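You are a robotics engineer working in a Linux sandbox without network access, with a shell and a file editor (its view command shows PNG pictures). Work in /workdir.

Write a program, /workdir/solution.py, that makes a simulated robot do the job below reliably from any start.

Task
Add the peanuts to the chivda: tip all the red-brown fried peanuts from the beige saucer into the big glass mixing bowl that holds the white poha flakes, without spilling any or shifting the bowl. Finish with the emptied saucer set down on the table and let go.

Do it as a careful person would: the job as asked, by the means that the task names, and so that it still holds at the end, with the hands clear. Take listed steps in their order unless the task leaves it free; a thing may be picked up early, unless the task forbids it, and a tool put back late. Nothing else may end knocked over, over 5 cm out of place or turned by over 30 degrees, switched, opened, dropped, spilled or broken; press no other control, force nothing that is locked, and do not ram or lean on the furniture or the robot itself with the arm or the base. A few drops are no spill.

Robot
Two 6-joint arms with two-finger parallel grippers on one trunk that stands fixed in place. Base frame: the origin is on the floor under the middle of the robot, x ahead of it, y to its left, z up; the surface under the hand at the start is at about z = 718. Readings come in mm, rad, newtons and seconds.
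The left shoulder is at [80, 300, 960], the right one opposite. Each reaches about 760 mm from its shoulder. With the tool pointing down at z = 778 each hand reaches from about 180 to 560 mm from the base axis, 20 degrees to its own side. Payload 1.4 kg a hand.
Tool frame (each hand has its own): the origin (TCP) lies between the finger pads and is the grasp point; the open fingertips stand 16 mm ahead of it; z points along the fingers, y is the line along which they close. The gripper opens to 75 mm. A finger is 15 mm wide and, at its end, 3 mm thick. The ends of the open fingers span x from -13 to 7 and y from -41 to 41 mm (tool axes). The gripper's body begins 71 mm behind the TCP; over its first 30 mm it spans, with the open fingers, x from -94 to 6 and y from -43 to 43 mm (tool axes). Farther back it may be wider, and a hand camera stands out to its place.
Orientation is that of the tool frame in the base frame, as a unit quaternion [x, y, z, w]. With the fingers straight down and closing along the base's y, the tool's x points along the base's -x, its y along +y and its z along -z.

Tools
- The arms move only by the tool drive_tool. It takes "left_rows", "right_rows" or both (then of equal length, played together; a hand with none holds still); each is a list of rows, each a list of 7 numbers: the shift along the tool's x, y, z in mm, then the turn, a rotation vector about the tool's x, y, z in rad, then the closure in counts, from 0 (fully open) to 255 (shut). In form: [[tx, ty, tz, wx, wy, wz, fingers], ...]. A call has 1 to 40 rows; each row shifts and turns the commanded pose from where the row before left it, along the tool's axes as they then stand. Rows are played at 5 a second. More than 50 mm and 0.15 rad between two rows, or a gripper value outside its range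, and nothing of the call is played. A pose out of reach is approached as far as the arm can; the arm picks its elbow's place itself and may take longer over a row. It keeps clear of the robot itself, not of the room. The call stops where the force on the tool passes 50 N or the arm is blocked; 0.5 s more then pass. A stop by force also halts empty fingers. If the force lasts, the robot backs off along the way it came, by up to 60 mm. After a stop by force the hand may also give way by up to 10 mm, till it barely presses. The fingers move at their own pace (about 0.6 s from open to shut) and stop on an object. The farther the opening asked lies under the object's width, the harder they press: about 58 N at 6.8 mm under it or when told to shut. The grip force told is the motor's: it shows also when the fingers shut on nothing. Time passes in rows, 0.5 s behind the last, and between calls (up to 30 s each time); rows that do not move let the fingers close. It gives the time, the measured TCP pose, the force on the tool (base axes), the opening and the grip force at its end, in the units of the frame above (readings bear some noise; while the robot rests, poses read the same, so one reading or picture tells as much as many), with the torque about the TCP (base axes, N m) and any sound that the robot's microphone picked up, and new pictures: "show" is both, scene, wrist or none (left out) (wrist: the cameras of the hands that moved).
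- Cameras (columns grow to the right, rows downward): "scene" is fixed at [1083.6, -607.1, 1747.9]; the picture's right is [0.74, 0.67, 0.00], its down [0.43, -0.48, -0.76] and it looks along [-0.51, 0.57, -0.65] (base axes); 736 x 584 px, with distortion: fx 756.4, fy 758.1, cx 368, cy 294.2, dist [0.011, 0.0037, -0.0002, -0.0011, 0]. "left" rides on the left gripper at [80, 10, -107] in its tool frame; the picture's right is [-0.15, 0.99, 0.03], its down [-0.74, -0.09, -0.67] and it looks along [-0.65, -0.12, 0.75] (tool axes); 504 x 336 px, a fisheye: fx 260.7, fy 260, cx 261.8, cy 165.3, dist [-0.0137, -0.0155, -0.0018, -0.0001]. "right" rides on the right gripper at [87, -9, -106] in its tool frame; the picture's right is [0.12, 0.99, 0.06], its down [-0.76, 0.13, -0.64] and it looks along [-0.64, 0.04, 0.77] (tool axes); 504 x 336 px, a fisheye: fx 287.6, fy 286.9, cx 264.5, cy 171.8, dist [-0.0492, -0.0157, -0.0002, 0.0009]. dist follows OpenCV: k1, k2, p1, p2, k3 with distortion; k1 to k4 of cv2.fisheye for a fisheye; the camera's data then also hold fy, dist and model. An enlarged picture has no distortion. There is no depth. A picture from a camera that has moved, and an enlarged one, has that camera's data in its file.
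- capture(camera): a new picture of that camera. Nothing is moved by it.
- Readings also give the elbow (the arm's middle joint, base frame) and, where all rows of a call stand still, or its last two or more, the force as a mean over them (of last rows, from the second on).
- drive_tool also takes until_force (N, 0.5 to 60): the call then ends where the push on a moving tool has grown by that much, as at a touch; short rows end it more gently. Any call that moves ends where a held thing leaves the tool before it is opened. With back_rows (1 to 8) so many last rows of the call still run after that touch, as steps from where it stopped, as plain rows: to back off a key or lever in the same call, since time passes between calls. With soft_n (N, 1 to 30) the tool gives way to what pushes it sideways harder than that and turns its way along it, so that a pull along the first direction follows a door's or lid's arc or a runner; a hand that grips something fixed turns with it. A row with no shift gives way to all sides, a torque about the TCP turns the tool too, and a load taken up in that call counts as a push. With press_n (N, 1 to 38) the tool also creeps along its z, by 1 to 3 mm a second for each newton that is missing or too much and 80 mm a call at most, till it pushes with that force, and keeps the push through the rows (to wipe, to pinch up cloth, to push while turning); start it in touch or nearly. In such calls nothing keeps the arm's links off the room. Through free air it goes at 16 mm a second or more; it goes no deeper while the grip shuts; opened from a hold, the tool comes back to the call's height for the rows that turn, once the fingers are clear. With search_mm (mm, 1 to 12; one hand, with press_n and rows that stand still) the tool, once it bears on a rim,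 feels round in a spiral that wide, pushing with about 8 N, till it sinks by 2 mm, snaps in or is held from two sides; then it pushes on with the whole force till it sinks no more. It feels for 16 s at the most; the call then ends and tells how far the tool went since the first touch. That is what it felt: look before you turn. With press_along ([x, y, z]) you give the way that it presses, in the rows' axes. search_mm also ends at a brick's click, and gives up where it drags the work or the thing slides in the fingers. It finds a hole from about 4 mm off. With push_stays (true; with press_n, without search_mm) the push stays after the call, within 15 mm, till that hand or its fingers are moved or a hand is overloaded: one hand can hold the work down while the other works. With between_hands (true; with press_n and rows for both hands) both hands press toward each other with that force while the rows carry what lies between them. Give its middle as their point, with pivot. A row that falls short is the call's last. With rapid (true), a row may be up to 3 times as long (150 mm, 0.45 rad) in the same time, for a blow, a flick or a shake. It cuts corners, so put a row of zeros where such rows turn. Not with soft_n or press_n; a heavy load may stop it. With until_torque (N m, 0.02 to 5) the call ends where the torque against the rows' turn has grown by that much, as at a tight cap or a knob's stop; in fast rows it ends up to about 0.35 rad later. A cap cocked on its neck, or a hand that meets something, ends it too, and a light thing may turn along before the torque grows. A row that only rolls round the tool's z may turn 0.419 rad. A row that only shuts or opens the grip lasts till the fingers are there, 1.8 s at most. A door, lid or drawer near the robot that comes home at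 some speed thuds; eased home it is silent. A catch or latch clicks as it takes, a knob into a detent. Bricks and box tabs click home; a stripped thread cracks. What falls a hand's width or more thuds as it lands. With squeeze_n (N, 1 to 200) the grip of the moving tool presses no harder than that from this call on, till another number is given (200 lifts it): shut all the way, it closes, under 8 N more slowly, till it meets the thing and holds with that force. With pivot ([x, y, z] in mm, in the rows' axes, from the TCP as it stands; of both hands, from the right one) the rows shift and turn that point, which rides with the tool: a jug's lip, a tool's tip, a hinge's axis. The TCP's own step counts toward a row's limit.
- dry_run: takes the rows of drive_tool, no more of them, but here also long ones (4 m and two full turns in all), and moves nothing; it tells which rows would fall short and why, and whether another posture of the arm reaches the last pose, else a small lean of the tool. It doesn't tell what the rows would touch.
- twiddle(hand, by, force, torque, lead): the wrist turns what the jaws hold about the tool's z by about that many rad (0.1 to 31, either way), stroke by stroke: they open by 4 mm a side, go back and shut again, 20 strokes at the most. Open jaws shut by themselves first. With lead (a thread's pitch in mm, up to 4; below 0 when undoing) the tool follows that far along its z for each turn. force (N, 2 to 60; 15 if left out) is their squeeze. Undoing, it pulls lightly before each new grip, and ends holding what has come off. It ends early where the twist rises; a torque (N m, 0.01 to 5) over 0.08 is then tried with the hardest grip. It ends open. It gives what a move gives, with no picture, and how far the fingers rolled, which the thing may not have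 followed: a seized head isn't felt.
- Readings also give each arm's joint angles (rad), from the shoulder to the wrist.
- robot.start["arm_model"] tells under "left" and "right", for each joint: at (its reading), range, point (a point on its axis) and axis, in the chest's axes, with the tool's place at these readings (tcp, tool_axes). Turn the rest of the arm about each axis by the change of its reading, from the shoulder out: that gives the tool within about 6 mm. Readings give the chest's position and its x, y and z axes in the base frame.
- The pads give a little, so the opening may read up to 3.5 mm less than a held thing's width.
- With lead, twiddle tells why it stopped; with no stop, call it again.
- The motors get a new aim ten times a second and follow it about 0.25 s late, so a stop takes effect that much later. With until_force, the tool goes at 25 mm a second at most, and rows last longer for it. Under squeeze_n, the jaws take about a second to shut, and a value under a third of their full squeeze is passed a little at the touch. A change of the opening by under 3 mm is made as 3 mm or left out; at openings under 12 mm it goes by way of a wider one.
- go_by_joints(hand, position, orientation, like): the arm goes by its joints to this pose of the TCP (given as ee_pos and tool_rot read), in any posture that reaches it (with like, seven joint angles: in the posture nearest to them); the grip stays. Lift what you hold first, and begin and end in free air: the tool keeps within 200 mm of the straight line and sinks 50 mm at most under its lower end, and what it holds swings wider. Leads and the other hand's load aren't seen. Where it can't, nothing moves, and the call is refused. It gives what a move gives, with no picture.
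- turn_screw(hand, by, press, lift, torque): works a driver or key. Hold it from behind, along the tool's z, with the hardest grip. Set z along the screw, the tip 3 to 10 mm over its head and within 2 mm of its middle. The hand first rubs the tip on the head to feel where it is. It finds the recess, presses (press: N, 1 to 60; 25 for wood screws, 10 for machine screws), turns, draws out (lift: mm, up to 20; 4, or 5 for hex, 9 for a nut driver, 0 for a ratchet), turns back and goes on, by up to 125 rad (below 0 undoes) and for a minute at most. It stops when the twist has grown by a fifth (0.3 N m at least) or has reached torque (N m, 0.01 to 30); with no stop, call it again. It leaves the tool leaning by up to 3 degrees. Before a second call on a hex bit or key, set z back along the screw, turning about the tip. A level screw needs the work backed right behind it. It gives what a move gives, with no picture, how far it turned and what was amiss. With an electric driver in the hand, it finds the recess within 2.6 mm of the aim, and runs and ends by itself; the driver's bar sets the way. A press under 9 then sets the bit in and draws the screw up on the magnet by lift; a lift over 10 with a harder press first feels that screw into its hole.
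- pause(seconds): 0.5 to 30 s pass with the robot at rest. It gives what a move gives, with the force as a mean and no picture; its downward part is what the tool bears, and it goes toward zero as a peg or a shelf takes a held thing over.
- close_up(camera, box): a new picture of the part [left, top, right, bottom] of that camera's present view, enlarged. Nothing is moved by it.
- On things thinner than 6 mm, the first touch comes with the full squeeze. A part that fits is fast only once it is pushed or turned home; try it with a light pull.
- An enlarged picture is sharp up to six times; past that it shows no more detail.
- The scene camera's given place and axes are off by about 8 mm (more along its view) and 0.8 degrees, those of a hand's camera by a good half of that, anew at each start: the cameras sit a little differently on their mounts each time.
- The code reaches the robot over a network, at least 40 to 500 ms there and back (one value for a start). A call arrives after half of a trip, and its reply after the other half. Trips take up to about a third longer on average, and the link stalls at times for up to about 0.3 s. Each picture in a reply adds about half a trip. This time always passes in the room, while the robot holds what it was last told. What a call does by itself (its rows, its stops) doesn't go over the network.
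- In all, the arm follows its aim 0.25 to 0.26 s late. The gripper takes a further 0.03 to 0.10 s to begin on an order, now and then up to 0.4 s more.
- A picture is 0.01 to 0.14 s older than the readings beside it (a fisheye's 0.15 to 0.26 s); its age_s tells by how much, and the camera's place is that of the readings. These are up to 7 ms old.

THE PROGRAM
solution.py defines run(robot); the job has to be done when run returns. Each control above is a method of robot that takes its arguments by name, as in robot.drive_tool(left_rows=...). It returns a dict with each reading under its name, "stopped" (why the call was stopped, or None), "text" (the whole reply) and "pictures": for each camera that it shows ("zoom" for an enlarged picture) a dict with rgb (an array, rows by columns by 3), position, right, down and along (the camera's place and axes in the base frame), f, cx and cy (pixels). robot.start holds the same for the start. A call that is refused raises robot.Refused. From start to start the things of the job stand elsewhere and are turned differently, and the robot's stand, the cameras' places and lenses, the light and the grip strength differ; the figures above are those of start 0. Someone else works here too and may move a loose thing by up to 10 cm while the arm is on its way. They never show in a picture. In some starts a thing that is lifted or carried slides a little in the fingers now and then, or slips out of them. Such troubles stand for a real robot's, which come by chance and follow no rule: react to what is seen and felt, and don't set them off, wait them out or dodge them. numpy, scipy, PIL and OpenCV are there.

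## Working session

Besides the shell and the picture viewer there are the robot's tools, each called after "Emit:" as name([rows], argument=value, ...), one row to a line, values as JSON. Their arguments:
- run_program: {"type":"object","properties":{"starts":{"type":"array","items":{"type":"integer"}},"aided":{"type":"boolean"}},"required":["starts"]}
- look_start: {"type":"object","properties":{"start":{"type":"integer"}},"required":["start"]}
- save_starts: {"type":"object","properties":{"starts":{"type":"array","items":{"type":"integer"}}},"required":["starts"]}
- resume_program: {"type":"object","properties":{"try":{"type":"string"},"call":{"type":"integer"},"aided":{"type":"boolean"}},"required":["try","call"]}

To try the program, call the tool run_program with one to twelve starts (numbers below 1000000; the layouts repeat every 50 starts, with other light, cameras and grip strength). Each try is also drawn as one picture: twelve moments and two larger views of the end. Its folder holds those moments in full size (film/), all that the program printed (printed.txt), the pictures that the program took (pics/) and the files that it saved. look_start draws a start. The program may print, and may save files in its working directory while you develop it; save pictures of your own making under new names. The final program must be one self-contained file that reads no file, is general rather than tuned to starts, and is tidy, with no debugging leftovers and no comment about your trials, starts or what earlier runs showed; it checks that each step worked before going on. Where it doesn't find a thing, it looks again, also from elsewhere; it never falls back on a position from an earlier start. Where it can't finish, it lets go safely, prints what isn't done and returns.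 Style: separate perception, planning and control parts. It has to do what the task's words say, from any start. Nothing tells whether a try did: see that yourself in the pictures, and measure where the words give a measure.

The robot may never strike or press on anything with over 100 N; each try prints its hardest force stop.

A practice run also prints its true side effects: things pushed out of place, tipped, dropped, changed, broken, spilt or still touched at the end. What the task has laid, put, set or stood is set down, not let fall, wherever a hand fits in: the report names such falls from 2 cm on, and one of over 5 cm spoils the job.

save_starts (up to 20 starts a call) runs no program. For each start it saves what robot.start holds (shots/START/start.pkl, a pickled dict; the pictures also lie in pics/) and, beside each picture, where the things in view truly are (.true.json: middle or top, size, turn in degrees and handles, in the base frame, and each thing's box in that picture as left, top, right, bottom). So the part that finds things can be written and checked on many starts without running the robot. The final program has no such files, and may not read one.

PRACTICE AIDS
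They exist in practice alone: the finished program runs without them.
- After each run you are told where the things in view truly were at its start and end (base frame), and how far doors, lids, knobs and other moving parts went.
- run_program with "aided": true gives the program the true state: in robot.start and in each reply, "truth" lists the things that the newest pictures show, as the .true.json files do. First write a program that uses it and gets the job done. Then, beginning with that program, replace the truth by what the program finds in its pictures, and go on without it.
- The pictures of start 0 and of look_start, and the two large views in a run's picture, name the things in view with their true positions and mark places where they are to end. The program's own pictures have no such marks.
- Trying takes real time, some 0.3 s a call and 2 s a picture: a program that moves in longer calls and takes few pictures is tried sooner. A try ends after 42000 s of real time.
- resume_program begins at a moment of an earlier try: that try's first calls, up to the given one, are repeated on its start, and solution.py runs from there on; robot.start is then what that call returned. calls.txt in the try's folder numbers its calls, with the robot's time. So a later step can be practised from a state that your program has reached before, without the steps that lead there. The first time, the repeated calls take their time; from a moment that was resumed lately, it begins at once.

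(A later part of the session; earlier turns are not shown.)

```bash
cd /workdir && cat build.sh && wc -l src/* && cat src/a_head.py src/f_job.py
```

```text
#!/bin/bash
cd /workdir && cat src/a_head.py src/b_see.py src/c_belief.py src/d_plan.py src/e_control.py src/f_job.py > tmp/sol.py
cat tmp/sol.py dev/wrap.py > tmp/soldev.py
if [ "$1" = final ]; then cp tmp/sol.py solution.py; else cp tmp/soldev.py solution.py; fi
python3 -c "import ast;ast.parse(open('/workdir/solution.py').read())"
  188 src/a_head.py
  336 src/b_see.py
  144 src/c_belief.py
  261 src/d_plan.py
   88 src/e_control.py
  403 src/f_job.py
 1420 total
"""Tips the peanuts from the beige saucer into the glass bowl and sets the saucer down again.

Perception traces the rims of both vessels and fuses them into one belief, which also calibrates
the arm and the cameras. Planning picks a hand, a grip on the saucer's wall and a tipping motion.
Control plays these motions on the soft joints. The job at the end ties the parts together.
Lengths are in mm and angles in rad; a pose is a pair (position, rotation matrix).
"""
from collections import namedtuple
from copy import copy

import cv2
import numpy as np
from scipy import fft
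from scipy.ndimage import gaussian_filter, gaussian_filter1d, map_coordinates, maximum_filter
from scipy.optimize import least_squares
from scipy.spatial.transform import Rotation

# ======================================================================================
# Geometry
# ======================================================================================

DEG = np.pi / 180
UP = np.array([0.0, 0.0, 1.0])

# Balls (x, y, z, radius) in the tool frame that cover the fingers, gripper, wrist and camera.
HAND_BALLS = np.array([
    [-3, 0, 8, 11], [-12, 0, -18, 20], [-16, 0, -48, 26], [-48, 0, -55, 24], [-78, 0, -70, 22],
    [-6, 34, -84, 17], [-6, -34, -84, 17], [-82, 34, -84, 17], [-82, -34, -84, 17], [-6, 0, -84, 17],
    [-44, 30, -84, 20], [-44, -30, -84, 20], [-44, 0, -125, 34], [-44, 0, -166, 45],
    [20, 0, -130, 10], [55, 0, -123, 10], [92, 0, -116, 26]], float)

Circle = namedtuple("Circle", "centre normal radius")


def norm(v):
    return np.linalg.norm(v, axis=-1)


def unit(v):
    return v / np.maximum(norm(v), 1e-12)[..., None]


def wrap(angle):
    return (angle + np.pi) % (2 * np.pi) - np.pi


def heading(angle):
    return np.stack([np.cos(angle), np.sin(angle), np.zeros_like(angle)], -1)


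def bearing(v):
    return np.arctan2(v[..., 1], v[..., 0])


def turn(rotvec):
    return Rotation.from_rotvec(rotvec).as_matrix()


def rotvec_of(matrix):
    return Rotation.from_matrix(matrix).as_rotvec()


def about(axis, angle):
    """Rotation matrices about the coordinate axis 0, 1 or 2."""
    i, j = (axis + 1) % 3, (axis + 2) % 3
    m = np.zeros(np.shape(angle) + (3, 3))
    m[..., axis, axis] = 1
    m[..., i, i] = m[..., j, j] = np.cos(angle)
    m[..., j, i] = np.sin(angle)
    m[..., i, j] = -m[..., j, i]
    return m


def turn_onto(a, b):
    """The least rotation that takes the unit vector a to b."""
    axis = np.cross(a, b)
    return turn(unit(axis) * np.arctan2(norm(axis), a @ b))


def plane_axes(normal):
    first = unit(np.cross(normal, np.eye(3)[np.argmin(abs(normal))]))
    return first, np.cross(normal, first)


def circle_points(circle, count=120):
    a, b = plane_axes(circle.normal)
    t = np.arange(count)[:, None] * 2 * np.pi / count
    return circle.centre + circle.radius * (np.cos(t) * a + np.sin(t) * b)


def placed(pose, points):
    """Points given in the frame of a pose (or of many poses), in the base frame."""
    return pose[0][..., None, :] + points @ np.swapaxes(pose[1], -1, -2)


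def segment_gap(points, a, b):
    """Distance of points from the line segment between a and b."""
    along = np.sum((points - a) * (b - a), -1) / np.sum((b - a) ** 2, -1)
    return norm(points - a - np.clip(along, 0, 1)[..., None] * (b - a))


def straight(start, end, count=20):
    """Poses along the straight way between two poses."""
    t = np.linspace(0, 1, count)[:, None]
    return start[0] + t * (end[0] - start[0]), turn(t * rotvec_of(end[1] @ start[1].T)) @ start[1]


def ramp(value, low, high):
    return np.clip((value - low) / (high - low), 0, 1)


def kalman(x, cov, terms, news, noise):
    """A state and its covariance after a linear measurement that differs by news from what was expected."""
    gain = cov @ terms.T @ np.linalg.inv(terms @ cov @ terms.T + np.eye(len(news)) * np.square(noise))
    rest = np.eye(len(x)) - gain @ terms
    return x + gain @ news, rest @ cov @ rest.T + gain * np.square(noise) @ gain.T


class Chain:
    """Kinematics of one arm. Its joints are: yaw, shoulder, elbow, wrist pitch, wrist bend, roll."""

    SHOULDER, UPPER, FORE, KINK, NECK = 20.0, 264.0, 252.25, 0.2402, 74.0
    HAND = np.array([44.0, 0.0, 166.3])
    MOVING = [0, 1, 3, 4, 5, 6]

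    def __init__(self, name, start):
        model = start["arm_model"][name]
        self.outward = 1 if name == "left" else -1
        self.base = np.add(start["chest position"], [*model["point"][0][:2], model["point"][1][2]])
        self.zero, self.tilt = np.zeros(6), np.eye(3)
        ends = np.array([self.joints(q) for q in np.transpose(model["range"])])
        self.low, self.high = ends.min(0) + 0.07, ends.max(0) - 0.07
        self.low[2] = self.KINK + 0.15

    def corrected(self, zero, shift, tilt):
        """This arm with errors of its joints' zeros and of its foot's place."""
        chain = copy(self)
        chain.zero, chain.base, chain.tilt = zero, self.base + shift, turn([*tilt, 0])
        return chain

    def joints(self, reading):
        s = -self.outward
        return (np.array(reading, float)[self.MOVING] - [0, 0, 0, 0, np.pi / 2, 0]) * [s, 1, 1, 1, s, s]

    def links(self, q):
        """Shoulder, elbow, end of the forearm and middle of the wrist."""
        q = q + self.zero
        out = heading(q[..., 0])
        points = [self.SHOULDER * out]
        for length, lean in ((self.UPPER, q[..., 1]), (self.FORE, q[..., 1] + q[..., 2] - self.KINK),
                             (self.NECK, q[..., 1:4].sum(-1))):
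            points.append(points[-1] + length * (np.sin(lean)[..., None] * out + np.cos(lean)[..., None] * UP))
        return self.base + np.stack(points, -2) @ self.tilt.T

    def pose(self, q):
        a = q + self.zero
        rot = (self.tilt @ about(2, a[..., 0]) @ about(1, a[..., 1:4].sum(-1))
               @ about(0, a[..., 4]) @ about(2, a[..., 5]))
        return self.links(q)[..., 3, :] + rot @ self.HAND, rot

    def solve(self, pose):
        """Joints for a pose. Beyond the reach the elbow comes out past its limit."""
        wrist = (pose[0] - pose[1] @ self.HAND - self.base) @ self.tilt
        yaw = bearing(wrist)
        m = about(2, -yaw) @ self.tilt.T @ pose[1]
        lean = wrap(np.arctan2(m[..., 0, 2], m[..., 2, 2]) - np.pi / 2) + np.pi / 2
        out = norm(wrist[..., :2]) - self.SHOULDER - self.NECK * np.sin(lean)
        rise = wrist[..., 2] - self.NECK * np.cos(lean)
        cos = (out ** 2 + rise ** 2 - self.UPPER ** 2 - self.FORE ** 2) / (2 * self.UPPER * self.FORE)
        fold = np.arccos(np.clip(cos, -1, 1)) - np.maximum(cos - 1, 0)
        shoulder = np.arctan2(out, rise) - np.arctan2(self.FORE * np.sin(fold), self.UPPER + self.FORE * np.cos(fold))
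        elbow = fold + self.KINK
        bend, roll = -np.arcsin(np.clip(m[..., 1, 2], -1, 1)), np.arctan2(m[..., 1, 0], m[..., 1, 1])
        return np.stack([yaw, shoulder, elbow, lean - shoulder - elbow, bend, roll], -1) - self.zero

    def margin(self, q):
        """How far the tightest joint is from its limit."""
        return np.minimum(q - self.low, self.high - q).min(-1)

    def levers(self, q, point):
        """Torque (N m) on each joint from a weight of 1 N at a point of the tool frame."""
        def height(q):
            position, rot = self.pose(q)
            return (position + rot @ point)[..., 2]

        return height(q)[..., None] - height(q[..., None, :] + np.eye(6) / 1000)


# ======================================================================================
# The job
# ======================================================================================

ATTEMPTS, POURS, REGRIPS, PINCHES = 9, 3, 2, 7
AJAR = 15.0                     # the opening for going over the saucer's edge and along its wall
NARROW = 8.5                    # that for going deeper, which leaves a peanut little room beside the wall
WALL_OPENING = (1.5, 8.0)       # what the opening reads with that wall, and nothing else, between the pads
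FIRST_TOUCH, SQUEEZE = 6.0, 32.0    # N; a harder or more sudden squeeze jolts the peanuts out
SLIDE_LIMIT = 7.0               # how far the saucer may slide out before it is taken anew
STRAY_LIMIT = 50.0              # how far from its place a fallen saucer may be left
PEANUT_CONTRAST = 0.14          # a spot that stands out from the saucer by more than this is a peanut
FINGER_REACH = 28.0             # how near the fingertips a peanut that they hold back is looked for
STEEP_STAGE = 10                # the stage of the tipping by which loose peanuts have rolled away from there
AIMING_STAGES, POURING_STAGES = (2, 4, 4), (6, 7.5, 9, 10.5, 12, 14)

# By about how much the saucer shifts and turns in the tool frame, as it is gripped and as it is carried.
GRIP_DOUBT = np.array([3, 2.5, 5, 2.5 * DEG, 4 * DEG, 5 * DEG])
SLIDE_DOUBT = np.array([2, 0.7, 4, 2 * DEG, 8 * DEG, 3 * DEG])

Tipping = namedtuple("Tipping", "plan bowl stage")


class Impasse(Exception):
    """Trying again would only do harm."""


class Job:
    def __init__(self, robot):
        self.robot = robot
        self.arms = {hand: Arm(robot, hand) for hand in HANDS}
        self.arm, self.side = self.arms[HANDS[0]], 1
        self.hold = None        # the saucer's pose in the fingers, while it is held
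        self.tipping = None     # the pour under way, while it is over the bowl
        self.emptied, self.dropped, self.pours, self.regrips = False, False, 0, 0
        self.forget_places()

    def forget_places(self):
        self.belief = Belief({hand: arm.chain for hand, arm in self.arms.items()})
        self.home = None        # the saucer's pose where it stood on the table

    @property
    def chain(self):
        return self.belief.chain(self.arm.hand)

    @property
    def tool(self):
        return self.chain.pose(self.arm.joints)

    @property
    def saucer(self):
        return self.belief.circle(SAUCER)

    @property
    def bowl(self):
        return self.belief.circle(BOWL)

    @property
    def planned_hold(self):
        return usual_hold(self.side, self.saucer.radius)

    @property
    def held(self):
        """The pose of the saucer in the hand, in the base frame."""
        position, rot = self.tool
        return position + rot @ self.hold.centre, rot @ self.hold.rot

    @property
    def astray(self):
        """Whether the saucer has fallen and come down away from its place."""
        return self.dropped and self.home is not None and norm(self.saucer.centre - self.home[0]) > STRAY_LIMIT

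    # ---- Looking ----

    def shoot(self, camera):
        """A new shot, in which what the robot hides is masked."""
        raw = View(self.robot.capture(camera=camera)["pictures"][camera])
        shot = Shot(camera, raw, self.arm.joints)
        if camera != "scene" and self.arm.asked_opening == FULL_OPENING:
            self.belief.calibrate(shot, self.arm.opening)
        view = without_fingers(self.belief.view(shot), self.tool, self.arm.opening)
        if camera == "scene":
            for hand, arm in self.arms.items():
                view = without_arm(view, self.belief.chain(hand), arm.joints)
        return shot._replace(view=view.seen_from(raw.position, raw.rot))

    def sees(self, kind, shot):
        if self.hold:
            view = self.belief.view(shot).without(placed(self.held, saucer_shell(1.04 * self.saucer.radius)))
            shot = shot._replace(view=view.seen_from(shot.view.position, shot.view.rot))
        return self.belief.locate(kind, shot)

    def finds_both(self, camera):
        shot = self.shoot(camera)
        for kind in (BOWL, SAUCER):
            self.sees(kind, shot)
        return self.belief.known == {BOWL, SAUCER}

    def check_hold(self, doubt=SLIDE_DOUBT):
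        """Makes sure that the saucer is still in the fingers, and measures how it lies there."""
        if self.arm.opening < WALL_OPENING[0]:
            raise Setback("the saucer has left the fingers")
        shot = self.shoot(self.arm.hand)
        self.hold = trace_held(self.belief.view(shot), self.tool, self.hold, self.saucer.radius, doubt)
        self.arm.load_point = self.hold.centre - 0.22 * self.saucer.radius * self.hold.rot[:, 2]
        return shot

    def check_apart(self):
        if norm((self.saucer.centre - self.bowl.centre)[:2]) < self.saucer.radius + self.bowl.radius:
            raise Impasse("the saucer lies in or against the bowl")

    def shows_peanut(self, shot, reach=None):
        """Whether a shot of the hand's camera shows a peanut in the saucer, be it held or standing."""
        rim = Circle(self.held[0], self.held[1][:, 2], self.saucer.radius) if self.hold else self.saucer
        return peanut_contrast(self.belief.view(shot), rim, self.tool, self.arm.opening, reach) > PEANUT_CONTRAST

    def check_emptied(self):
        if not self.emptied:
            raise (Setback if self.pours < POURS else Impasse)("peanuts are left in the saucer")

    # ---- Moving ----

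    def move(self, path, pace, **how):
        before = self.arm.joints
        self.arm.follow(path, pace, **how)
        self.belief.arm_moved(self.arm.hand, self.arm.joints - before)

    def move_straight(self, pose, pace, **how):
        self.move(fit_joints(self.chain, straight(self.tool, pose)), pace, **how)

    def travel(self, joints):
        """Takes the empty hand up from the table and on to a posture."""
        table, bowl = self.belief.table(), self.bowl
        rise = min(70 - headroom(self.chain, self.arm.joints, table, bowl), 120)
        if rise > 30:
            self.move_straight(backed_off(self.tool, 0, rise), STEADY)
        if abs(joints - self.arm.joints).max() > 2 * DEG:
            self.move(plan_travel(self.chain, self.arm.joints, joints, table, bowl), BRISK)

    def look_at(self, target, roll=0.0):
        self.travel(plan_look(self.chain, target, self.belief.table(), self.bowl, roll))

    def park(self):
        other = next(arm for arm in self.arms.values() if arm is not self.arm)
        camera = np.array(self.robot.start["pictures"]["scene"]["position"], float)
        self.travel(plan_parking(self.chain, [self.saucer.centre, self.bowl.centre], other.chain.base, camera))

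    def carry(self, pose):
        self.move(fit_joints(self.chain, plan_carry(self.chain, self.hold, self.held, pose), self.hold.centre), STEADY)

    def tip_to(self, goal, pace, arch=0.0):
        plan, bowl, stage = self.tipping
        t = np.linspace(0, 1, 25)
        poses = pour_path(plan, self.hold, self.saucer.radius, bowl, stage + t * (goal - stage))
        poses = backed_off(poses, 0, arch * np.sin(np.pi * t)[:, None])
        lip = self.hold.centre + self.hold.rot @ heading(self.side * (np.pi - plan.lips[int(goal)])) * self.saucer.radius
        self.move(fit_joints(self.chain, poses, lip), pace)
        self.tipping = Tipping(plan, bowl, goal)

    # ---- Steps ----

    def survey(self):
        """Finds both vessels: with the fixed camera, then with the arms out of its way, then with the hands' cameras."""
        if self.finds_both("scene"):
            return
        for yaw in (10 * DEG, 70 * DEG):
            for self.arm in self.arms.values():
                self.travel(rest_posture(self.arm.chain.outward * yaw))
            if self.finds_both("scene"):
                return
        for self.arm in self.arms.values():
            chain = self.arm.chain
            for yaw, distance in ((70, 400), (35, 400), (0, 550), (-25, 550), (-45, 400)):
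                spot = chain.base + distance * heading(chain.outward * yaw * DEG)
                self.look_at(np.r_[spot[:2], self.belief.table() + 100])
                if self.finds_both(self.arm.hand):
                    return
            self.travel(rest_posture(chain.outward * 70 * DEG))
        missing = " and the ".join(sorted({BOWL, SAUCER} - self.belief.known))
        self.forget_places()
        raise Setback(f"the {missing} could not be found")

    def inspect(self, kind):
        """Measures a vessel from close by. Gives the shot that shows it."""
        for roll in (0.0, 50 * DEG, -50 * DEG):
            self.look_at(self.belief.circle(kind).centre, roll)
            shot = self.shoot(self.arm.hand)
            if self.sees(kind, shot):
                return shot
            self.sees(kind, self.shoot("scene"))
        self.park()
        self.forget_places()
        raise Setback(f"the hand's camera does not show the {kind} where it was seen")

    def prepare(self):
        """Picks the hand for the job, parks the other, and measures the vessels."""
        self.survey()
        self.check_apart()
        _, hand, _ = choose_hand({hand: self.belief.chain(hand) for hand in HANDS}, self.saucer, self.bowl)
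        self.arm = self.arms[HANDS[1 - HANDS.index(hand)]]
        self.park()
        self.arm = self.arms[hand]
        self.finds_both("scene")
        for kind in (BOWL, SAUCER):
            self.inspect(kind)
        self.check_apart()
        _, _, self.side = choose_hand({hand: self.chain}, self.saucer, self.bowl)

    def approach(self):
        """Brings the fingers over the saucer's edge, by sight. Gives the heading of the grip."""
        direction = plan_grip(self.chain, self.planned_hold, self.saucer).heading
        self.arm.grip(AJAR)
        self.travel(fit_joints(self.chain, backed_off(self.grip_pose(direction), HOVER[0], HOVER[1] + 40)))
        self.steer(direction, *HOVER, tolerance=8.0)
        self.steer(direction, NEAR)
        return direction

    def steer(self, direction, back=0.0, rise=0.0, tolerance=2.0):
        """Takes the hand to a place back and up from the grip, and corrects it by what its camera shows."""
        for _ in range(3):
            self.move_straight(backed_off(self.grip_pose(direction), back, rise), STEADY if rise else SLOW)
            if not self.sees(SAUCER, self.shoot(self.arm.hand)):
                raise Setback("the saucer was lost from sight on the way to it")
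            miss = norm(backed_off(self.grip_pose(direction), back, rise)[0] - self.tool[0])
            if miss > 5 * tolerance:
                raise Setback("the saucer is no longer where it was")
            if miss < tolerance:
                return

    def grip_pose(self, direction):
        return tool_pose(self.planned_hold, self.saucer.centre, about(2, direction))

    def pinch(self):
        self.arm.grip(0.0, squeeze_n=FIRST_TOUCH)
        self.arm.grip(0.0, squeeze_n=SQUEEZE)
        self.belief.touched(SAUCER)
        if not WALL_OPENING[0] < self.arm.opening < WALL_OPENING[1]:
            raise Setback(f"the fingers closed to {self.arm.opening:.1f} mm, which is not the saucer's wall")

    def seat(self, direction):
        """Pinches the wall at places along the rim till the pads lie flat on it. Gives the heading of that grip."""
        def angles():
            pads = placed(self.chain.pose(np.array(postures)), np.array([[-PAD, 0, 0]]))[:, 0]
            return bearing(self.saucer.centre - pads)

        postures, openings = [], []
        while True:
            self.steer(direction, SHALLOW)
            self.pinch()
            postures.append(self.arm.joints)
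            openings.append(self.arm.opening)
            step = plan_seat(angles(), openings)
            if not step or len(openings) == PINCHES:
                return direction
            self.arm.grip(AJAR)
            self.sees(SAUCER, self.shoot(self.arm.hand))
            direction = choose_flat(self.chain, self.planned_hold, self.saucer, angles()[-1] + step)

    def deepen(self):
        """Slides the nearly shut fingers down the wall, which pushes the peanuts aside, and pinches it there."""
        self.arm.grip(NARROW)
        self.move_straight(backed_off(self.tool, -SHALLOW), SLOW, free=False)
        self.pinch()

    def pick_up(self):
        """Pinches the saucer's wall, takes up its weight and lifts it clear of the table."""
        direction = self.seat(self.approach())
        self.deepen()
        self.hold, centre, rot = self.planned_hold, self.saucer.centre, about(2, direction)
        if not self.emptied:
            self.home = centre, rot
        self.check_hold(GRIP_DOUBT)
        first_hold = self.hold
        self.move_straight(backed_off(self.tool, 0, 4), SLOW, load=1.0, free=False)
        self.move_straight(tool_pose(self.hold, centre + LIFT * UP, rot), SLOW)
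        self.check_hold()
        slid = self.hold.centre[2] - first_hold.centre[2]
        if slid > SLIDE_LIMIT and self.regrips < REGRIPS:
            self.regrips += 1
            self.put_back()
            raise Setback(f"the saucer slid by {slid:.0f} mm in the fingers")

    def line_up(self):
        """Takes the saucer over the bowl and tips it so far that nothing rolls out yet, keeping an eye on the bowl."""
        plan = plan_pour(self.chain, self.hold, self.saucer.radius, self.bowl)
        position, rot = pour_path(plan, self.hold, self.saucer.radius, self.bowl, np.zeros(()))
        self.carry((position + rot @ self.hold.centre, rot @ self.hold.rot))
        self.tipping, seen = Tipping(plan, self.bowl, 0), False
        for stage in AIMING_STAGES:
            shot = self.check_hold()
            seen |= self.sees(BOWL, shot) or self.sees(BOWL, self.shoot("scene"))
            if norm(self.bowl.centre - self.tipping.bowl.centre) > 15:
                raise Setback("the bowl is no longer where it was")
            self.tipping = self.tipping._replace(bowl=self.bowl)
            self.tip_to(stage, STEADY)
        if not seen:
            self.put_back()
            raise Setback("the bowl was not seen under the saucer")

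    def pour(self):
        """Tips the saucer out and looks into it. If the fingers hold a peanut back, sets it down to take it anew."""
        self.line_up()
        held_back = False
        for stage in POURING_STAGES:
            shot = self.check_hold()
            held_back |= self.tipping.stage >= STEEP_STAGE and self.shows_peanut(shot, FINGER_REACH)
            self.tip_to(stage, SLOW)
        self.arm.wait(1.5)
        self.emptied, self.pours = True, self.pours + 1
        self.level()
        if self.shows_peanut(self.check_hold()) or held_back:
            self.emptied = False
            self.put_back()
        self.check_emptied()

    def level(self):
        if self.tipping and self.tipping.stage:
            self.tip_to(0, BRISK if self.emptied else STEADY, arch=20.0)
        self.tipping = None

    def put_back(self):
        """Sets the saucer down where it stood."""
        self.level()
        centre, rot = self.home
        self.carry((centre + LIFT * UP, rot))
        self.check_hold()
        self.move_straight(tool_pose(self.hold, centre, rot), SLOW, free=False)
        self.move_straight(tool_pose(self.hold, centre - 1.5 * UP, rot), SLOW, load=0.0, free=False)
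        self.let_go()

    def let_go(self):
        """Opens the fingers a little and draws them back along themselves."""
        if self.hold:
            self.belief.released(SAUCER, self.held[0])
        self.hold = self.tipping = None
        self.arm.grip(AJAR)
        self.move_straight(backed_off(self.tool, HOVER[0]), SLOW, load=0.0)
        self.move_straight(backed_off(self.tool, 0, 50), STEADY)
        self.arm.grip(FULL_OPENING)

    def check_result(self):
        """Makes sure that the saucer stands on the table and is empty."""
        if not self.belief.known:
            self.survey()
        shot = self.inspect(SAUCER)
        self.check_apart()
        self.emptied = not self.shows_peanut(shot)
        self.check_emptied()

    def recover(self):
        """Leaves the saucer level in the hand, or else the hand open and clear of it."""
        if self.hold and self.arm.opening > WALL_OPENING[0]:
            self.level()
        elif self.arm.asked_opening < FULL_OPENING:
            self.dropped |= self.hold is not None
            self.let_go()

    def attempt(self):
        """Does what is left of the job."""
        self.recover()
        if not self.emptied:
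            if not self.hold:
                self.prepare()
                self.pick_up()
            self.pour()
        if self.hold:
            self.put_back()
        self.check_result()
        if self.astray:
            self.pick_up()
            self.put_back()
            self.check_result()
        self.park()

    def give_up(self):
        self.recover()
        if self.hold:
            self.put_back()
        self.park()


def succeeds(robot, action, attempts):
    for _ in range(attempts):
        try:
            action()
            return True
        except (Setback, robot.Refused) as trouble:
            print("Setback:", trouble)
        except Impasse as trouble:
            print("Stopping:", trouble)
            break
    return False


def run(robot):
    job = Job(robot)
    if succeeds(robot, job.attempt, ATTEMPTS):
        print("Done: the saucer was tipped out over the bowl and stands empty on the table.")
    else:
        succeeds(robot, job.give_up, 3)
        print("Not done:", "the saucer is not seen on the table." if job.emptied else "the peanuts are not all in the bowl.")
    if job.dropped:
        print("The saucer slipped out of the fingers on the way; peanuts may have been spilt.")
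```

```bash
cd /workdir && cat src/b_see.py src/c_belief.py
```

```text
# ======================================================================================
# Perception
# ======================================================================================

SAUCER, BOWL = "saucer", "bowl"
HANDS = ("left", "right")
USUAL_TABLE = 785.0
USUAL_RADIUS = {SAUCER: 71.0, BOWL: 85.5}    # the bowl's is that of the middle of its rim's bead
HEIGHT = {SAUCER: 0.38, BOWL: 1.26}          # of the rim over the table, in radii (the bowl is on a board)
BEAD = 0.038                                 # half the thickness of the bowl's rim, in radii

# The saucer's outside from top to foot: radius and depth, in radii of its rim.
PROFILE = ((0.965, 0), (0.995, 0.035), (0.83, 0.21), (0.64, 0.38))

# The outline of a shut finger, as the hand's camera sees it, in the tool frame; and how far off that camera may be.
FINGER_OUTLINE = np.array([[7, 20.1, -45], [7, 9.4, -20], [7, 5.2, -5], [7, 2.3, 14.3], [7, 0, 14.3],
                           [-8.8, 0, 14.3], [-19.4, 0, 0], [-37.6, 0, -30]])
CAMERA_DOUBT = 3.5

# A finger from its tip back, in the tool frame: z, the x of its far edge, and its thickness.
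FINGER_SECTIONS = ((15.3, -8.8, 2.3), (-5, -22.4, 5.2), (-20, -31.5, 9.4), (-45, -46, 20.1))

# A traced rim: its circle, the parameters of that, rays to its edge (camera axes), the share of the whole
# rim that was found, and the share of its visible part.
Sighting = namedtuple("Sighting", "circle x rays share clarity")


class View:
    """A picture with its camera."""

    def __init__(self, picture):
        self.rgb = cv2.GaussianBlur(np.asarray(picture["rgb"], np.float32), (0, 0), 0.6)
        self.hidden = np.zeros(self.rgb.shape[:2], np.uint8)
        self.position = np.array(picture["position"], float)
        self.rot = turn(rotvec_of(np.column_stack([picture[axis] for axis in ("right", "down", "along")])))
        self.focal = np.array([picture["f"], picture.get("fy", picture["f"])], float)
        self.middle = np.array([picture["cx"], picture["cy"]], float)
        self.fisheye = picture.get("model") == "fisheye"
        self.dist = np.array(picture.get("dist", np.zeros(5)), float)

    def seen_from(self, position, rot):
        view = copy(self)
        view.position, view.rot = position, rot
        return view

    def project(self, points):
        """Pixels of the points, and which of them lie in the picture."""
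        x, y, z = np.moveaxis((points - self.position) @ self.rot, -1, 0)
        off = np.hypot(x, y) + 1e-9
        angle = np.arctan2(off, z)
        if self.fisheye:
            scale = angle * np.polyval([*self.dist[3::-1], 1], np.minimum(angle, 1.3) ** 2) / off
            x, y = x * scale, y * scale
        else:
            k1, k2, p1, p2, k3 = self.dist
            x, y = x / np.maximum(z, 1), y / np.maximum(z, 1)
            r2 = np.minimum(x * x + y * y, 1)
            scale = 1 + r2 * (k1 + r2 * (k2 + r2 * k3))
            x, y = (x * scale + 2 * p1 * x * y + p2 * (r2 + 2 * x * x),
                    y * scale + 2 * p2 * x * y + p1 * (r2 + 2 * y * y))
        pixels = np.clip(np.stack([x, y], -1) * self.focal + self.middle, -5000, 5000).astype(np.float32)
        inside = np.all((pixels > 1) & (pixels < np.array(self.rgb.shape[1::-1]) - 2), -1) & (angle < 1.05)
        return pixels, inside

    def outline(self, points):
        """Mask of the pixels that the convex hull of the points covers."""
        hull = cv2.convexHull(self.project(points)[0].round().astype(np.int32))
        return cv2.fillConvexPoly(np.zeros_like(self.hidden), hull, 1)

    def without(self, points):
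        """This view, less what the body with these corners hides."""
        view = copy(self)
        view.hidden = self.hidden | self.outline(points)
        return view

    def colours(self, points):
        """Colours at a grid of points, and which of them can be seen."""
        pixels, inside = self.project(points)
        return (cv2.remap(self.rgb, pixels, None, cv2.INTER_LINEAR, borderMode=cv2.BORDER_REPLICATE),
                inside & (cv2.remap(self.hidden, pixels, None, cv2.INTER_NEAREST) == 0))


def without_fingers(view, tool, opening):
    corners = np.array([[x, opening / 2 + y, z] for z, xs, ys in ((15, (-12, 7), (-1, 4)), (-71, (-45, 7), (-1, 30)))
                        for x in xs for y in ys])
    return view.without(placed(tool, corners)).without(placed(tool, corners * [1, -1, 1]))


def without_arm(view, chain, q):
    ball = unit(np.array([[x, y, z] for x in (-1, 0, 1) for y in (-1, 0, 1) for z in (-1, 0, 1)], float))
    links, hand = chain.links(q), placed(chain.pose(q), HAND_BALLS[:, :3])[:, None] + HAND_BALLS[:, 3:, None] * ball
    for part in [links[i:i + 2, None] + 42 * ball for i in range(3)] + [hand[2:-3], hand[-3:]]:
        view = view.without(part.reshape(-1, 3))
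    return view


def tones(rgb):
    """Log brightness and warmth. Their differences depend little on exposure and colour cast."""
    log = np.log(rgb + 12)
    return log.mean(-1), log[..., 0] - log[..., 2]


def likeness(view, kind, circle):
    """How well the colours inside, on and outside a circle fit this vessel's rim, from 0 to 1."""
    shares = (0.84, 0.9, 0.95, 0.975, 1.0, 1.025, 1.05, 1.15, 1.25)
    spokes = circle_points(circle, 72) - circle.centre
    rgb, seen = view.colours(circle.centre + np.multiply.outer(shares, spokes))
    if seen[4].mean() < 0.3:
        return 0.0
    light, warm = tones(rgb[:, seen[4]])
    inner, on, outer = warm[:2].mean(0), warm[2:7].min(0), warm[7:].mean(0)
    if kind == SAUCER:
        # A beige wall: somewhat warmer than the table around it, and no darker.
        return (ramp(np.percentile(inner - outer, 35), 0.03, 0.14) * ramp(np.median(inner - outer), 0.8, 0.55)
                * ramp(np.median(light[:2] - light[7:]), -0.25, 0.05))
    # A colourless rim, through which and around which the wooden board shows.
    return ramp(np.percentile(inner - on, 60), 0.03, 0.15) * ramp(np.percentile(outer - on, 75), 0.03, 0.15)


def edge_field(rgb, blur):
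    """Edges as complex numbers: their size (up to 1) is the edge's strength, their angle twice its direction."""
    tensor = sum(((cv2.Scharr(a, -1, 1, 0) + 1j * cv2.Scharr(a, -1, 0, 1)) / 32) ** 2 for a in tones(rgb))
    real, imag, size = (cv2.GaussianBlur(a, (0, 0), blur) for a in (tensor.real, tensor.imag, abs(tensor)))
    return ((real + 1j * imag) / (size + 0.04 ** 2)).astype(np.complex64)


def ring_scores(rgb, seen, radii):
    """For each radius and centre in a top view: how much of that ring runs along edges."""
    field = edge_field(rgb, 1.0) * seen
    pad = int(max(radii)) + 3
    shape = [fft.next_fast_len(n + 2 * pad) for n in field.shape]
    spectrum = fft.fft2(field, shape)
    grid = np.arange(-pad, pad + 1)
    grid = grid[None] + 1j * grid[:, None]
    scores = []
    for radius in radii:
        weight = np.clip(1 - abs(abs(grid) - radius), 0, 1)
        kernel = (weight / weight.sum() * np.exp(-2j * np.angle(grid))).astype(np.complex64)
        full = fft.ifft2(spectrum * fft.fft2(kernel, shape)).real
        scores.append(full[pad:pad + field.shape[0], pad:pad + field.shape[1]])
    return np.array(scores)


def find_rings(view, kind, guess, span, cell=2.5):
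    """Level circles within span of a guessed one that may be this vessel's rim, the likeliest first."""
    radii = guess.radius * np.arange(0.79, 1.25, 0.03)
    grid = np.arange(-span - 1.5 * guess.radius, span + 1.5 * guess.radius, cell)
    points = guess.centre + np.stack(np.broadcast_arrays(grid[None], grid[:, None], 0), -1)
    rgb, seen = view.colours(points)
    if seen.sum() < 400:
        return []
    rows, columns = np.flatnonzero(seen.any(1)), np.flatnonzero(seen.any(0))
    part = np.s_[max(rows[0] - 15, 0):rows[-1] + 15, max(columns[0] - 15, 0):columns[-1] + 15]
    scores = ring_scores(rgb[part], seen[part], radii / cell)
    peaks = np.argwhere((scores == maximum_filter(scores, (3, 5, 5))) & (scores > 0.2))
    found = []
    for i, y, x in peaks[np.argsort(-scores[tuple(peaks.T)])][:150]:
        circle = Circle(points[part][y, x], UP, radii[i])
        found.append((scores[i, y, x] * likeness(view, kind, circle), circle))
    return [circle for score, circle in sorted(found, key=lambda item: -item[0]) if score > 0.18][:5]


def rim_response(kind, rgb, step, radius, grain):
    """How much each sample of colour profiles that run outward across a rim looks like that rim."""
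    def smoothed(a, width, order=0):
        return gaussian_filter1d(a, width / step, axis=1, order=order, mode="nearest")

    def shifted(a, distance):
        return a[:, np.clip(np.arange(a.shape[1]) + int(round(distance / step)), 0, a.shape[1] - 1)]

    change = smoothed(rgb, grain, order=1) * (2.5 * grain / step) / (smoothed(rgb, 4 * grain) + 12)
    light, warm = change.mean(-1), change[..., 0] - change[..., 2]
    if kind == SAUCER:
        edge = np.maximum(-light, 0.5 * light) + np.maximum(-2 * warm, 0.7 * warm)
        return edge / (edge + 0.5)
    edge = np.hypot(light, warm)
    edge = edge / (edge + 0.25)
    half = BEAD * radius
    warmth = smoothed(tones(rgb)[1], 0.4 * half)
    dip = (shifted(warmth, 1.8 * half) + shifted(warmth, -1.8 * half)) / 2 - warmth
    return 0.6 * np.sqrt(shifted(edge, half) * shifted(edge, -half)) + 0.4 * np.tanh(dip / 0.25)


def rim_misses(rays, origin, circle):
    """Angle by which each ray from the origin passes outside a circle."""
    centre, normal, radius = circle.centre - origin, circle.normal, circle.radius
    height, slant = centre @ normal, rays @ normal
    offset = height * rays - slant[:, None] * centre
    outward = unit(offset)
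    gradient = height * outward - (outward @ centre + radius * np.sign(slant))[:, None] * normal
    return (norm(offset) - radius * abs(slant)) / norm(gradient)


def circles_near(guess, lean):
    """The family of circles around a guess, by five parameters of about unit size."""
    a, b = plane_axes(guess.normal)
    return lambda x: Circle(guess.centre + 25 * x[:3], unit(guess.normal + lean * (x[3] * a + x[4] * b)), guess.radius)


def trace_rim(view, kind, family, x, reach):
    """Fits a circle of a family to the rim in a picture, beginning at x, within about reach of it."""
    first = family(x)
    grain = max(0.6, 0.7 * norm(first.centre - view.position) / view.focal[0])
    tolerance = max(1.0, grain) * (1.0 if kind == SAUCER else 1.3)
    step = 0.25
    for width in np.geomspace(reach, 2.5, 4 if reach < 15 else 6):
        points = circle_points(family(x)) - view.position
        across = unit(np.cross(np.roll(points, -1, 0) - np.roll(points, 1, 0), points))
        across *= np.sign(np.sum(across * (points - points.mean(0))))
        offsets = np.arange(-width - 8, width + 8, step)
        samples = points[:, None] + offsets[:, None] * across[:, None]
        rgb, seen = view.colours(samples + view.position)
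        visible = seen[:, len(offsets) // 2]
        response = rim_response(kind, rgb, step, first.radius, grain) * seen
        nearness = (1 - 0.3 * (offsets / width) ** 2) * (abs(offsets) <= width)
        best = np.arange(len(points)), np.argmax(gaussian_filter1d(response, 1.0, axis=0, mode="wrap") * nearness, 1)
        clear = (response[best] > 0.27) & visible
        if clear.sum() < 20:
            return Sighting(first, x, np.zeros((0, 3)), 0.0, 0.0)
        rays, ranges = unit(samples[best][clear]), norm(points[clear])
        weights = ranges / max(0.6 * tolerance, width / 4)
        x = least_squares(lambda x: np.r_[np.arcsinh(rim_misses(rays, view.position, family(x)) * weights), x],
                          x, max_nfev=25).x
    good = abs(rim_misses(rays, view.position, family(x))) * ranges < tolerance
    return Sighting(family(x), x, rays[good] @ view.rot, good.sum() / len(points), good.sum() / visible.sum())


def search_rim(view, kind, guess, span, lean):
    """Sightings of a vessel within span of a guess, the best first. The camera may be off by about lean."""
    found = []
    tips = [(0, 0), (1, 0), (-1, 0), (0, 1), (0, -1)] if lean > 0.05 else [(0, 0)]
    for tip in tips:
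        error = turn([tip[0] * lean, tip[1] * lean, 0])
        for ring in find_rings(view.seen_from(view.position, error @ view.rot), kind, guess, span):
            ring = Circle(view.position + (ring.centre - view.position) @ error, UP @ error, ring.radius)
            sighting = trace_rim(view, kind, circles_near(ring, lean), np.zeros(5), 9)
            like = likeness(view, kind, sighting.circle)
            if sighting.share > 0.45 and sighting.clarity > 0.65 and like > 0.4:
                found.append((sighting.share * sighting.clarity * like, sighting))
        if any(score > 0.7 for score, _ in found):
            break
    return [sighting for _, sighting in sorted(found, key=lambda item: -item[0])]


def saucer_shell(radius, count=24):
    """Points on the saucer's outside, in its own frame: first those of its rim."""
    return np.concatenate([circle_points(Circle(-depth * radius * UP, UP, share * radius), count)
                           for share, depth in PROFILE])


def as_complex(pixels):
    return pixels[..., 0] + 1j * pixels[..., 1]


def fit_outline(view, outlines, count):
    """Finds count parameters, of about unit size, at which an outline runs along the picture's edges.

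    outlines gives for rows of parameters their points in the picture and the unit normals there.
    Also tells how much of the outline runs along edges, for the parameters found and for zeros.
    """
    def scores(x):
        spots, normals = outlines(x)
        along = map_coordinates(field, [spots.imag, spots.real], order=1) / normals ** 2
        return along.real.clip(0).mean(1) - 0.004 * norm(x) ** 2

    edges = edge_field(view.rgb, 0.7) * (view.hidden == 0)
    random = np.random.default_rng(0)
    best = zeros = np.zeros((1, count))
    for spread, blur in ((1.3, 3.0), (0.6, 2.0), (0.35, 1.4), (0.2, 1.0), (0.12, 0.7), (0.06, 0.7)):
        field = gaussian_filter(edges, blur) * max(blur / 1.5, 1)
        x = np.r_[best, zeros, best[np.arange(700) % len(best)] + spread * random.normal(size=(700, count))]
        best = x[np.argsort(-scores(x))[:20]]
    return best[0], *scores(np.r_[best[:1], zeros])


def trace_fingers(view, tool, opening):
    """How far a hand's camera lies from its given place (tool axes), by the outline of the open fingers."""
    def outlines(x):
        spots, ahead = as_complex(view.project(placed(tool, points[:, None] - CAMERA_DOUBT * x[:, None]))[0])
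        return spots, 1j * np.exp(1j * np.angle(ahead - spots))

    points = np.concatenate([np.linspace(a, b, int(norm(b - a) / 2.5) + 1, endpoint=False)
                             for a, b in zip(FINGER_OUTLINE, FINGER_OUTLINE[1:])]) + [0, opening / 2, 0]
    points = np.stack([(points[:-1] + points[1:]) / 2, points[1:]])
    points = np.concatenate([points, points * [1, -1, 1]], 1)
    x, score, _ = fit_outline(view, outlines, 3)
    return CAMERA_DOUBT * x if score > 0.35 else None


def trace_held(view, tool, hold, radius, doubt):
    """The saucer's pose in the fingers, where it may have shifted and turned by about doubt from the given hold."""
    def holds(x):
        swing = turn(x[..., 3:] * doubt[3:])
        return swing @ hold.centre + x[..., :3] * doubt[:3], swing @ hold.rot

    def outlines(x):
        centre, rot = holds(x)
        pixels, _ = view.project(placed((placed(tool, centre), tool[1] @ rot), saucer_shell(radius, 48)))
        points = as_complex(pixels)
        rim = points[:, :48]
        outward = np.exp(1j * np.angle(1j * (np.roll(rim, 1, 1) - np.roll(rim, -1, 1)))).astype(np.complex64)
        outward *= np.sign(((rim - rim.mean(1, keepdims=True)) / outward).real)
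        reach = np.stack([outward.real, outward.imag], -1) @ np.swapaxes(pixels, 1, 2)
        return np.hstack([rim, np.take_along_axis(points, reach.argmax(-1), 1)]), np.tile(outward, 2)

    x, new, old = fit_outline(view, outlines, 6)
    if new < old + 0.05:
        return hold
    centre, rot = holds(x)
    return hold._replace(centre=centre, rot=turn_onto(hold.rot[:, 2], rot[:, 2]) @ hold.rot)


def finger_mask(view, tool, opening):
    """The pixels that the fingers cover, with a millimetre to spare."""
    corners = np.array([[[x, opening / 2 + y, z] for x in (edge, 8) for y in (-1, thickness + 1)]
                        for z, edge, thickness in FINGER_SECTIONS])
    return np.any([view.outline(placed(tool, corners[i:i + 2].reshape(-1, 3) * [1, side, 1]))
                   for i in range(len(corners) - 1) for side in (1, -1)], 0)


def peanut_contrast(view, saucer, tool, opening, reach=None):
    """By how much the darkest and reddest spot in the saucer stands out; with reach, only that near the fingertips."""
    def mean(width):
        return gaussian_filter(shade * inside, width * scale) / (gaussian_filter(inside, width * scale) + 1e-9)

    scale = view.focal[0] / norm(saucer.centre - view.position)
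    inside = 1.0 * view.outline(circle_points(saucer._replace(radius=0.87 * saucer.radius)))
    inside *= ~finger_mask(view, tool, opening)
    shade = np.log(view.rgb + 12) @ [1, -1.4, 0.1]
    contrast = (mean(1.5) - mean(6.0)) * (gaussian_filter(inside, 1.5 * scale) > 0.8)
    if reach:
        tips = tool[0] + FINGER_SECTIONS[0][0] * tool[1][:, 2]
        contrast *= view.outline(circle_points(Circle(tips, unit(tips - view.position), reach)))
    return contrast.max()


Shot = namedtuple("Shot", "camera view joints")


class Belief:
    """Kalman filter over both rims (x, y, z, radius) and the errors of the cameras and the arms."""

    SCENE_ERRORS = [10.0] * 3 + [0.7 * DEG] * 3
    ARM_ERRORS = {"zero": np.array([1, 1.2, 1.5, 3, 3, 3]) * DEG, "shift": [8.0, 5.0, 5.0], "tilt": [0.8 * DEG] * 2,
                  "camera": [CAMERA_DOUBT] * 3 + [0.35 * DEG] * 3,
                  "play": np.array([0.25, 0.2, 0.25, 0.35, 0.35, 0.35]) * DEG}
    EDGE_ERROR = 3.0        # of one traced point; generous, since neighbours err alike
    GATE = 25.0

    def __init__(self, chains):
        self.chains, self.known = chains, set()
        blocks = {SAUCER: [1e3, 1e3, 3, 2.5], BOWL: [1e3, 1e3, 9, 3], "scene": self.SCENE_ERRORS}
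        blocks.update({(hand, part): sigma for hand in HANDS for part, sigma in self.ARM_ERRORS.items()})
        ends = np.cumsum([len(sigma) for sigma in blocks.values()])
        self.at = {key: np.arange(end - len(sigma), end) for (key, sigma), end in zip(blocks.items(), ends)}
        self.x, table = np.zeros(ends[-1]), np.zeros(ends[-1])
        for kind, radius in USUAL_RADIUS.items():
            self.x[self.at[kind][2:]] = USUAL_TABLE + HEIGHT[kind] * radius, radius
            table[self.at[kind][2]] = 35.0
        scale = 0.06 * self.x
        self.cov = np.diag(np.concatenate(list(blocks.values())) ** 2) + np.outer(scale, scale) + np.outer(table, table)

    def circle(self, kind, x=None):
        state = (self.x if x is None else x)[self.at[kind]]
        return Circle(state[:3], UP, state[3])

    def table(self):
        """The table's height, taken on the safe side."""
        saucer, z = self.circle(SAUCER), self.at[SAUCER][2]
        return saucer.centre[2] - HEIGHT[SAUCER] * saucer.radius + 1.5 * np.sqrt(self.cov[z, z])

    def chain(self, hand, x=None):
        """The arm as it truly stands for given joint readings."""
        zero, play, shift, tilt = ((self.x if x is None else x)[self.at[hand, part]]
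                                   for part in ("zero", "play", "shift", "tilt"))
        return self.chains[hand].corrected(zero + play, shift, tilt)

    def view(self, shot, x=None):
        """A shot's view from where its camera truly is."""
        x = self.x if x is None else x
        position, rot = shot.view.position, shot.view.rot
        if shot.camera == "scene":
            error = x[self.at["scene"]]
            return shot.view.seen_from(position + error[:3], turn(error[3:]) @ rot)
        error = x[self.at[shot.camera, "camera"]]
        read, true = self.chains[shot.camera].pose(shot.joints), self.chain(shot.camera, x).pose(shot.joints)
        return shot.view.seen_from(true[0] + true[1] @ ((position - read[0]) @ read[1] + error[:3]),
                                   true[1] @ turn(error[3:]) @ read[1].T @ rot)

    def arm_moved(self, hand, change):
        """The play in the joints is taken up anew as they turn."""
        play = self.at[hand, "play"]
        keep = np.ones(len(self.x))
        keep[play] = 0.8 * np.exp(-norm(change) / 0.5)
        self.x, self.cov = self.x * keep, self.cov * np.outer(keep, keep)
        self.cov[play, play] += (1 - keep[play] ** 2) * self.ARM_ERRORS["play"] ** 2

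    def touched(self, kind):
        place = self.at[kind][:2]
        self.cov[place, place] += 3.0 ** 2

    def released(self, kind, position):
        """A vessel has come down somewhere under this position, on the table or on something low."""
        place = self.at[kind][:3]
        self.x[place[:2]] = position[:2]
        self.cov[place, place] += np.square([40.0, 40.0, 10.0])

    def calibrate(self, shot, opening):
        """Learns where a hand's camera sits from the open fingers in its picture."""
        tool = self.chains[shot.camera].pose(shot.joints)
        shift = trace_fingers(shot.view, tool, opening)
        if shift is None:
            return
        lever = FINGER_OUTLINE.mean(0) * [1, 0, 1] - (shot.view.position - tool[0]) @ tool[1]
        terms = np.zeros((3, len(self.x)))
        terms[:, self.at[shot.camera, "camera"]] = np.hstack([np.eye(3), np.cross(np.eye(3), lever).T])
        self.x, self.cov = kalman(self.x, self.cov, terms, shift - terms @ self.x, [0.6, 0.4, 1.0])

    def fused(self, kind, shot, sighting, drift):
        """(surprise, state, covariance) after a sighting, if the vessel may have moved by about drift."""
        place = self.at[kind][:2]
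        keys = ["scene"] if shot.camera == "scene" else [(shot.camera, part) for part in self.ARM_ERRORS]
        used = np.concatenate([self.at[key] for key in [kind] + keys])
        cov, x = self.cov.copy(), self.x.copy()
        cov[place, place] += drift ** 2
        if drift:
            x[place] = sighting.circle.centre[:2]
        weight = norm(sighting.circle.centre - shot.view.position) / self.EDGE_ERROR

        def misses(x, circle=None):
            view = self.view(shot, x)
            return rim_misses(sighting.rays @ view.rot.T, view.position, circle or self.circle(kind, x)) * weight

        own = misses(self.x, sighting.circle)
        for _ in range(4):
            error = misses(x)
            jacobian = np.zeros((len(error), len(x)))
            jacobian[:, used] = np.transpose([misses(x + step) - error for step in np.eye(len(x))[used] / 1e4]) * 1e4
            inverse = np.linalg.inv(jacobian @ cov @ jacobian.T + np.eye(len(error)))
            news = jacobian @ (x - self.x) - error
            gain = cov @ jacobian.T @ inverse
            x = self.x + gain @ news
        rest = np.eye(len(x)) - gain @ jacobian
        return news @ inverse @ news - own @ own, x, rest @ cov @ rest.T + gain @ gain.T

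    def absorb(self, kind, shot, sightings):
        """Takes in the sighting that best fits the vessel, where it was or moved along the table, if any does."""
        options = []
        for sighting in sightings:
            for drift in (0.0, 60.0) if kind in self.known else (60.0,):
                surprise, x, cov = self.fused(kind, shot, sighting, drift)
                reach = min(norm((self.circle(kind, x).centre - chain.base)[:2]) for chain in self.chains.values())
                if surprise < self.GATE and reach < 950:
                    options.append((surprise + 12 * bool(drift) - 30 * sighting.share * sighting.clarity ** 2, x, cov))
        if options:
            _, self.x, self.cov = min(options, key=lambda option: option[0])
            self.known.add(kind)
        return bool(options)

    @staticmethod
    def convincing(view, kind, sighting):
        if sighting.clarity > 0.85:
            return sighting.share > 0.16
        return sighting.clarity > 0.65 and sighting.share > 0.3 and likeness(view, kind, sighting.circle) > 0.15

    def locate(self, kind, shot):
        """Looks for a standing vessel in a shot. Tells whether it was seen."""
        view, guess = self.view(shot), self.circle(kind)
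        lean = 0.015
        if shot.camera != "scene":
            wrist = self.at[shot.camera, "zero"][3:]
            lean = 0.03 + np.sqrt(self.cov[wrist, wrist].mean())
            return self.absorb(kind, shot, search_rim(view, kind, guess, 1200, lean))
        sightings = [trace_rim(view, kind, circles_near(guess, lean), np.zeros(5), 9)]
        if sightings[0].clarity < 0.9 or sightings[0].share < 0.45:
            sightings += search_rim(view, kind, guess, 160, lean)
        return self.absorb(kind, shot, [s for s in sightings if self.convincing(view, kind, s)])
```

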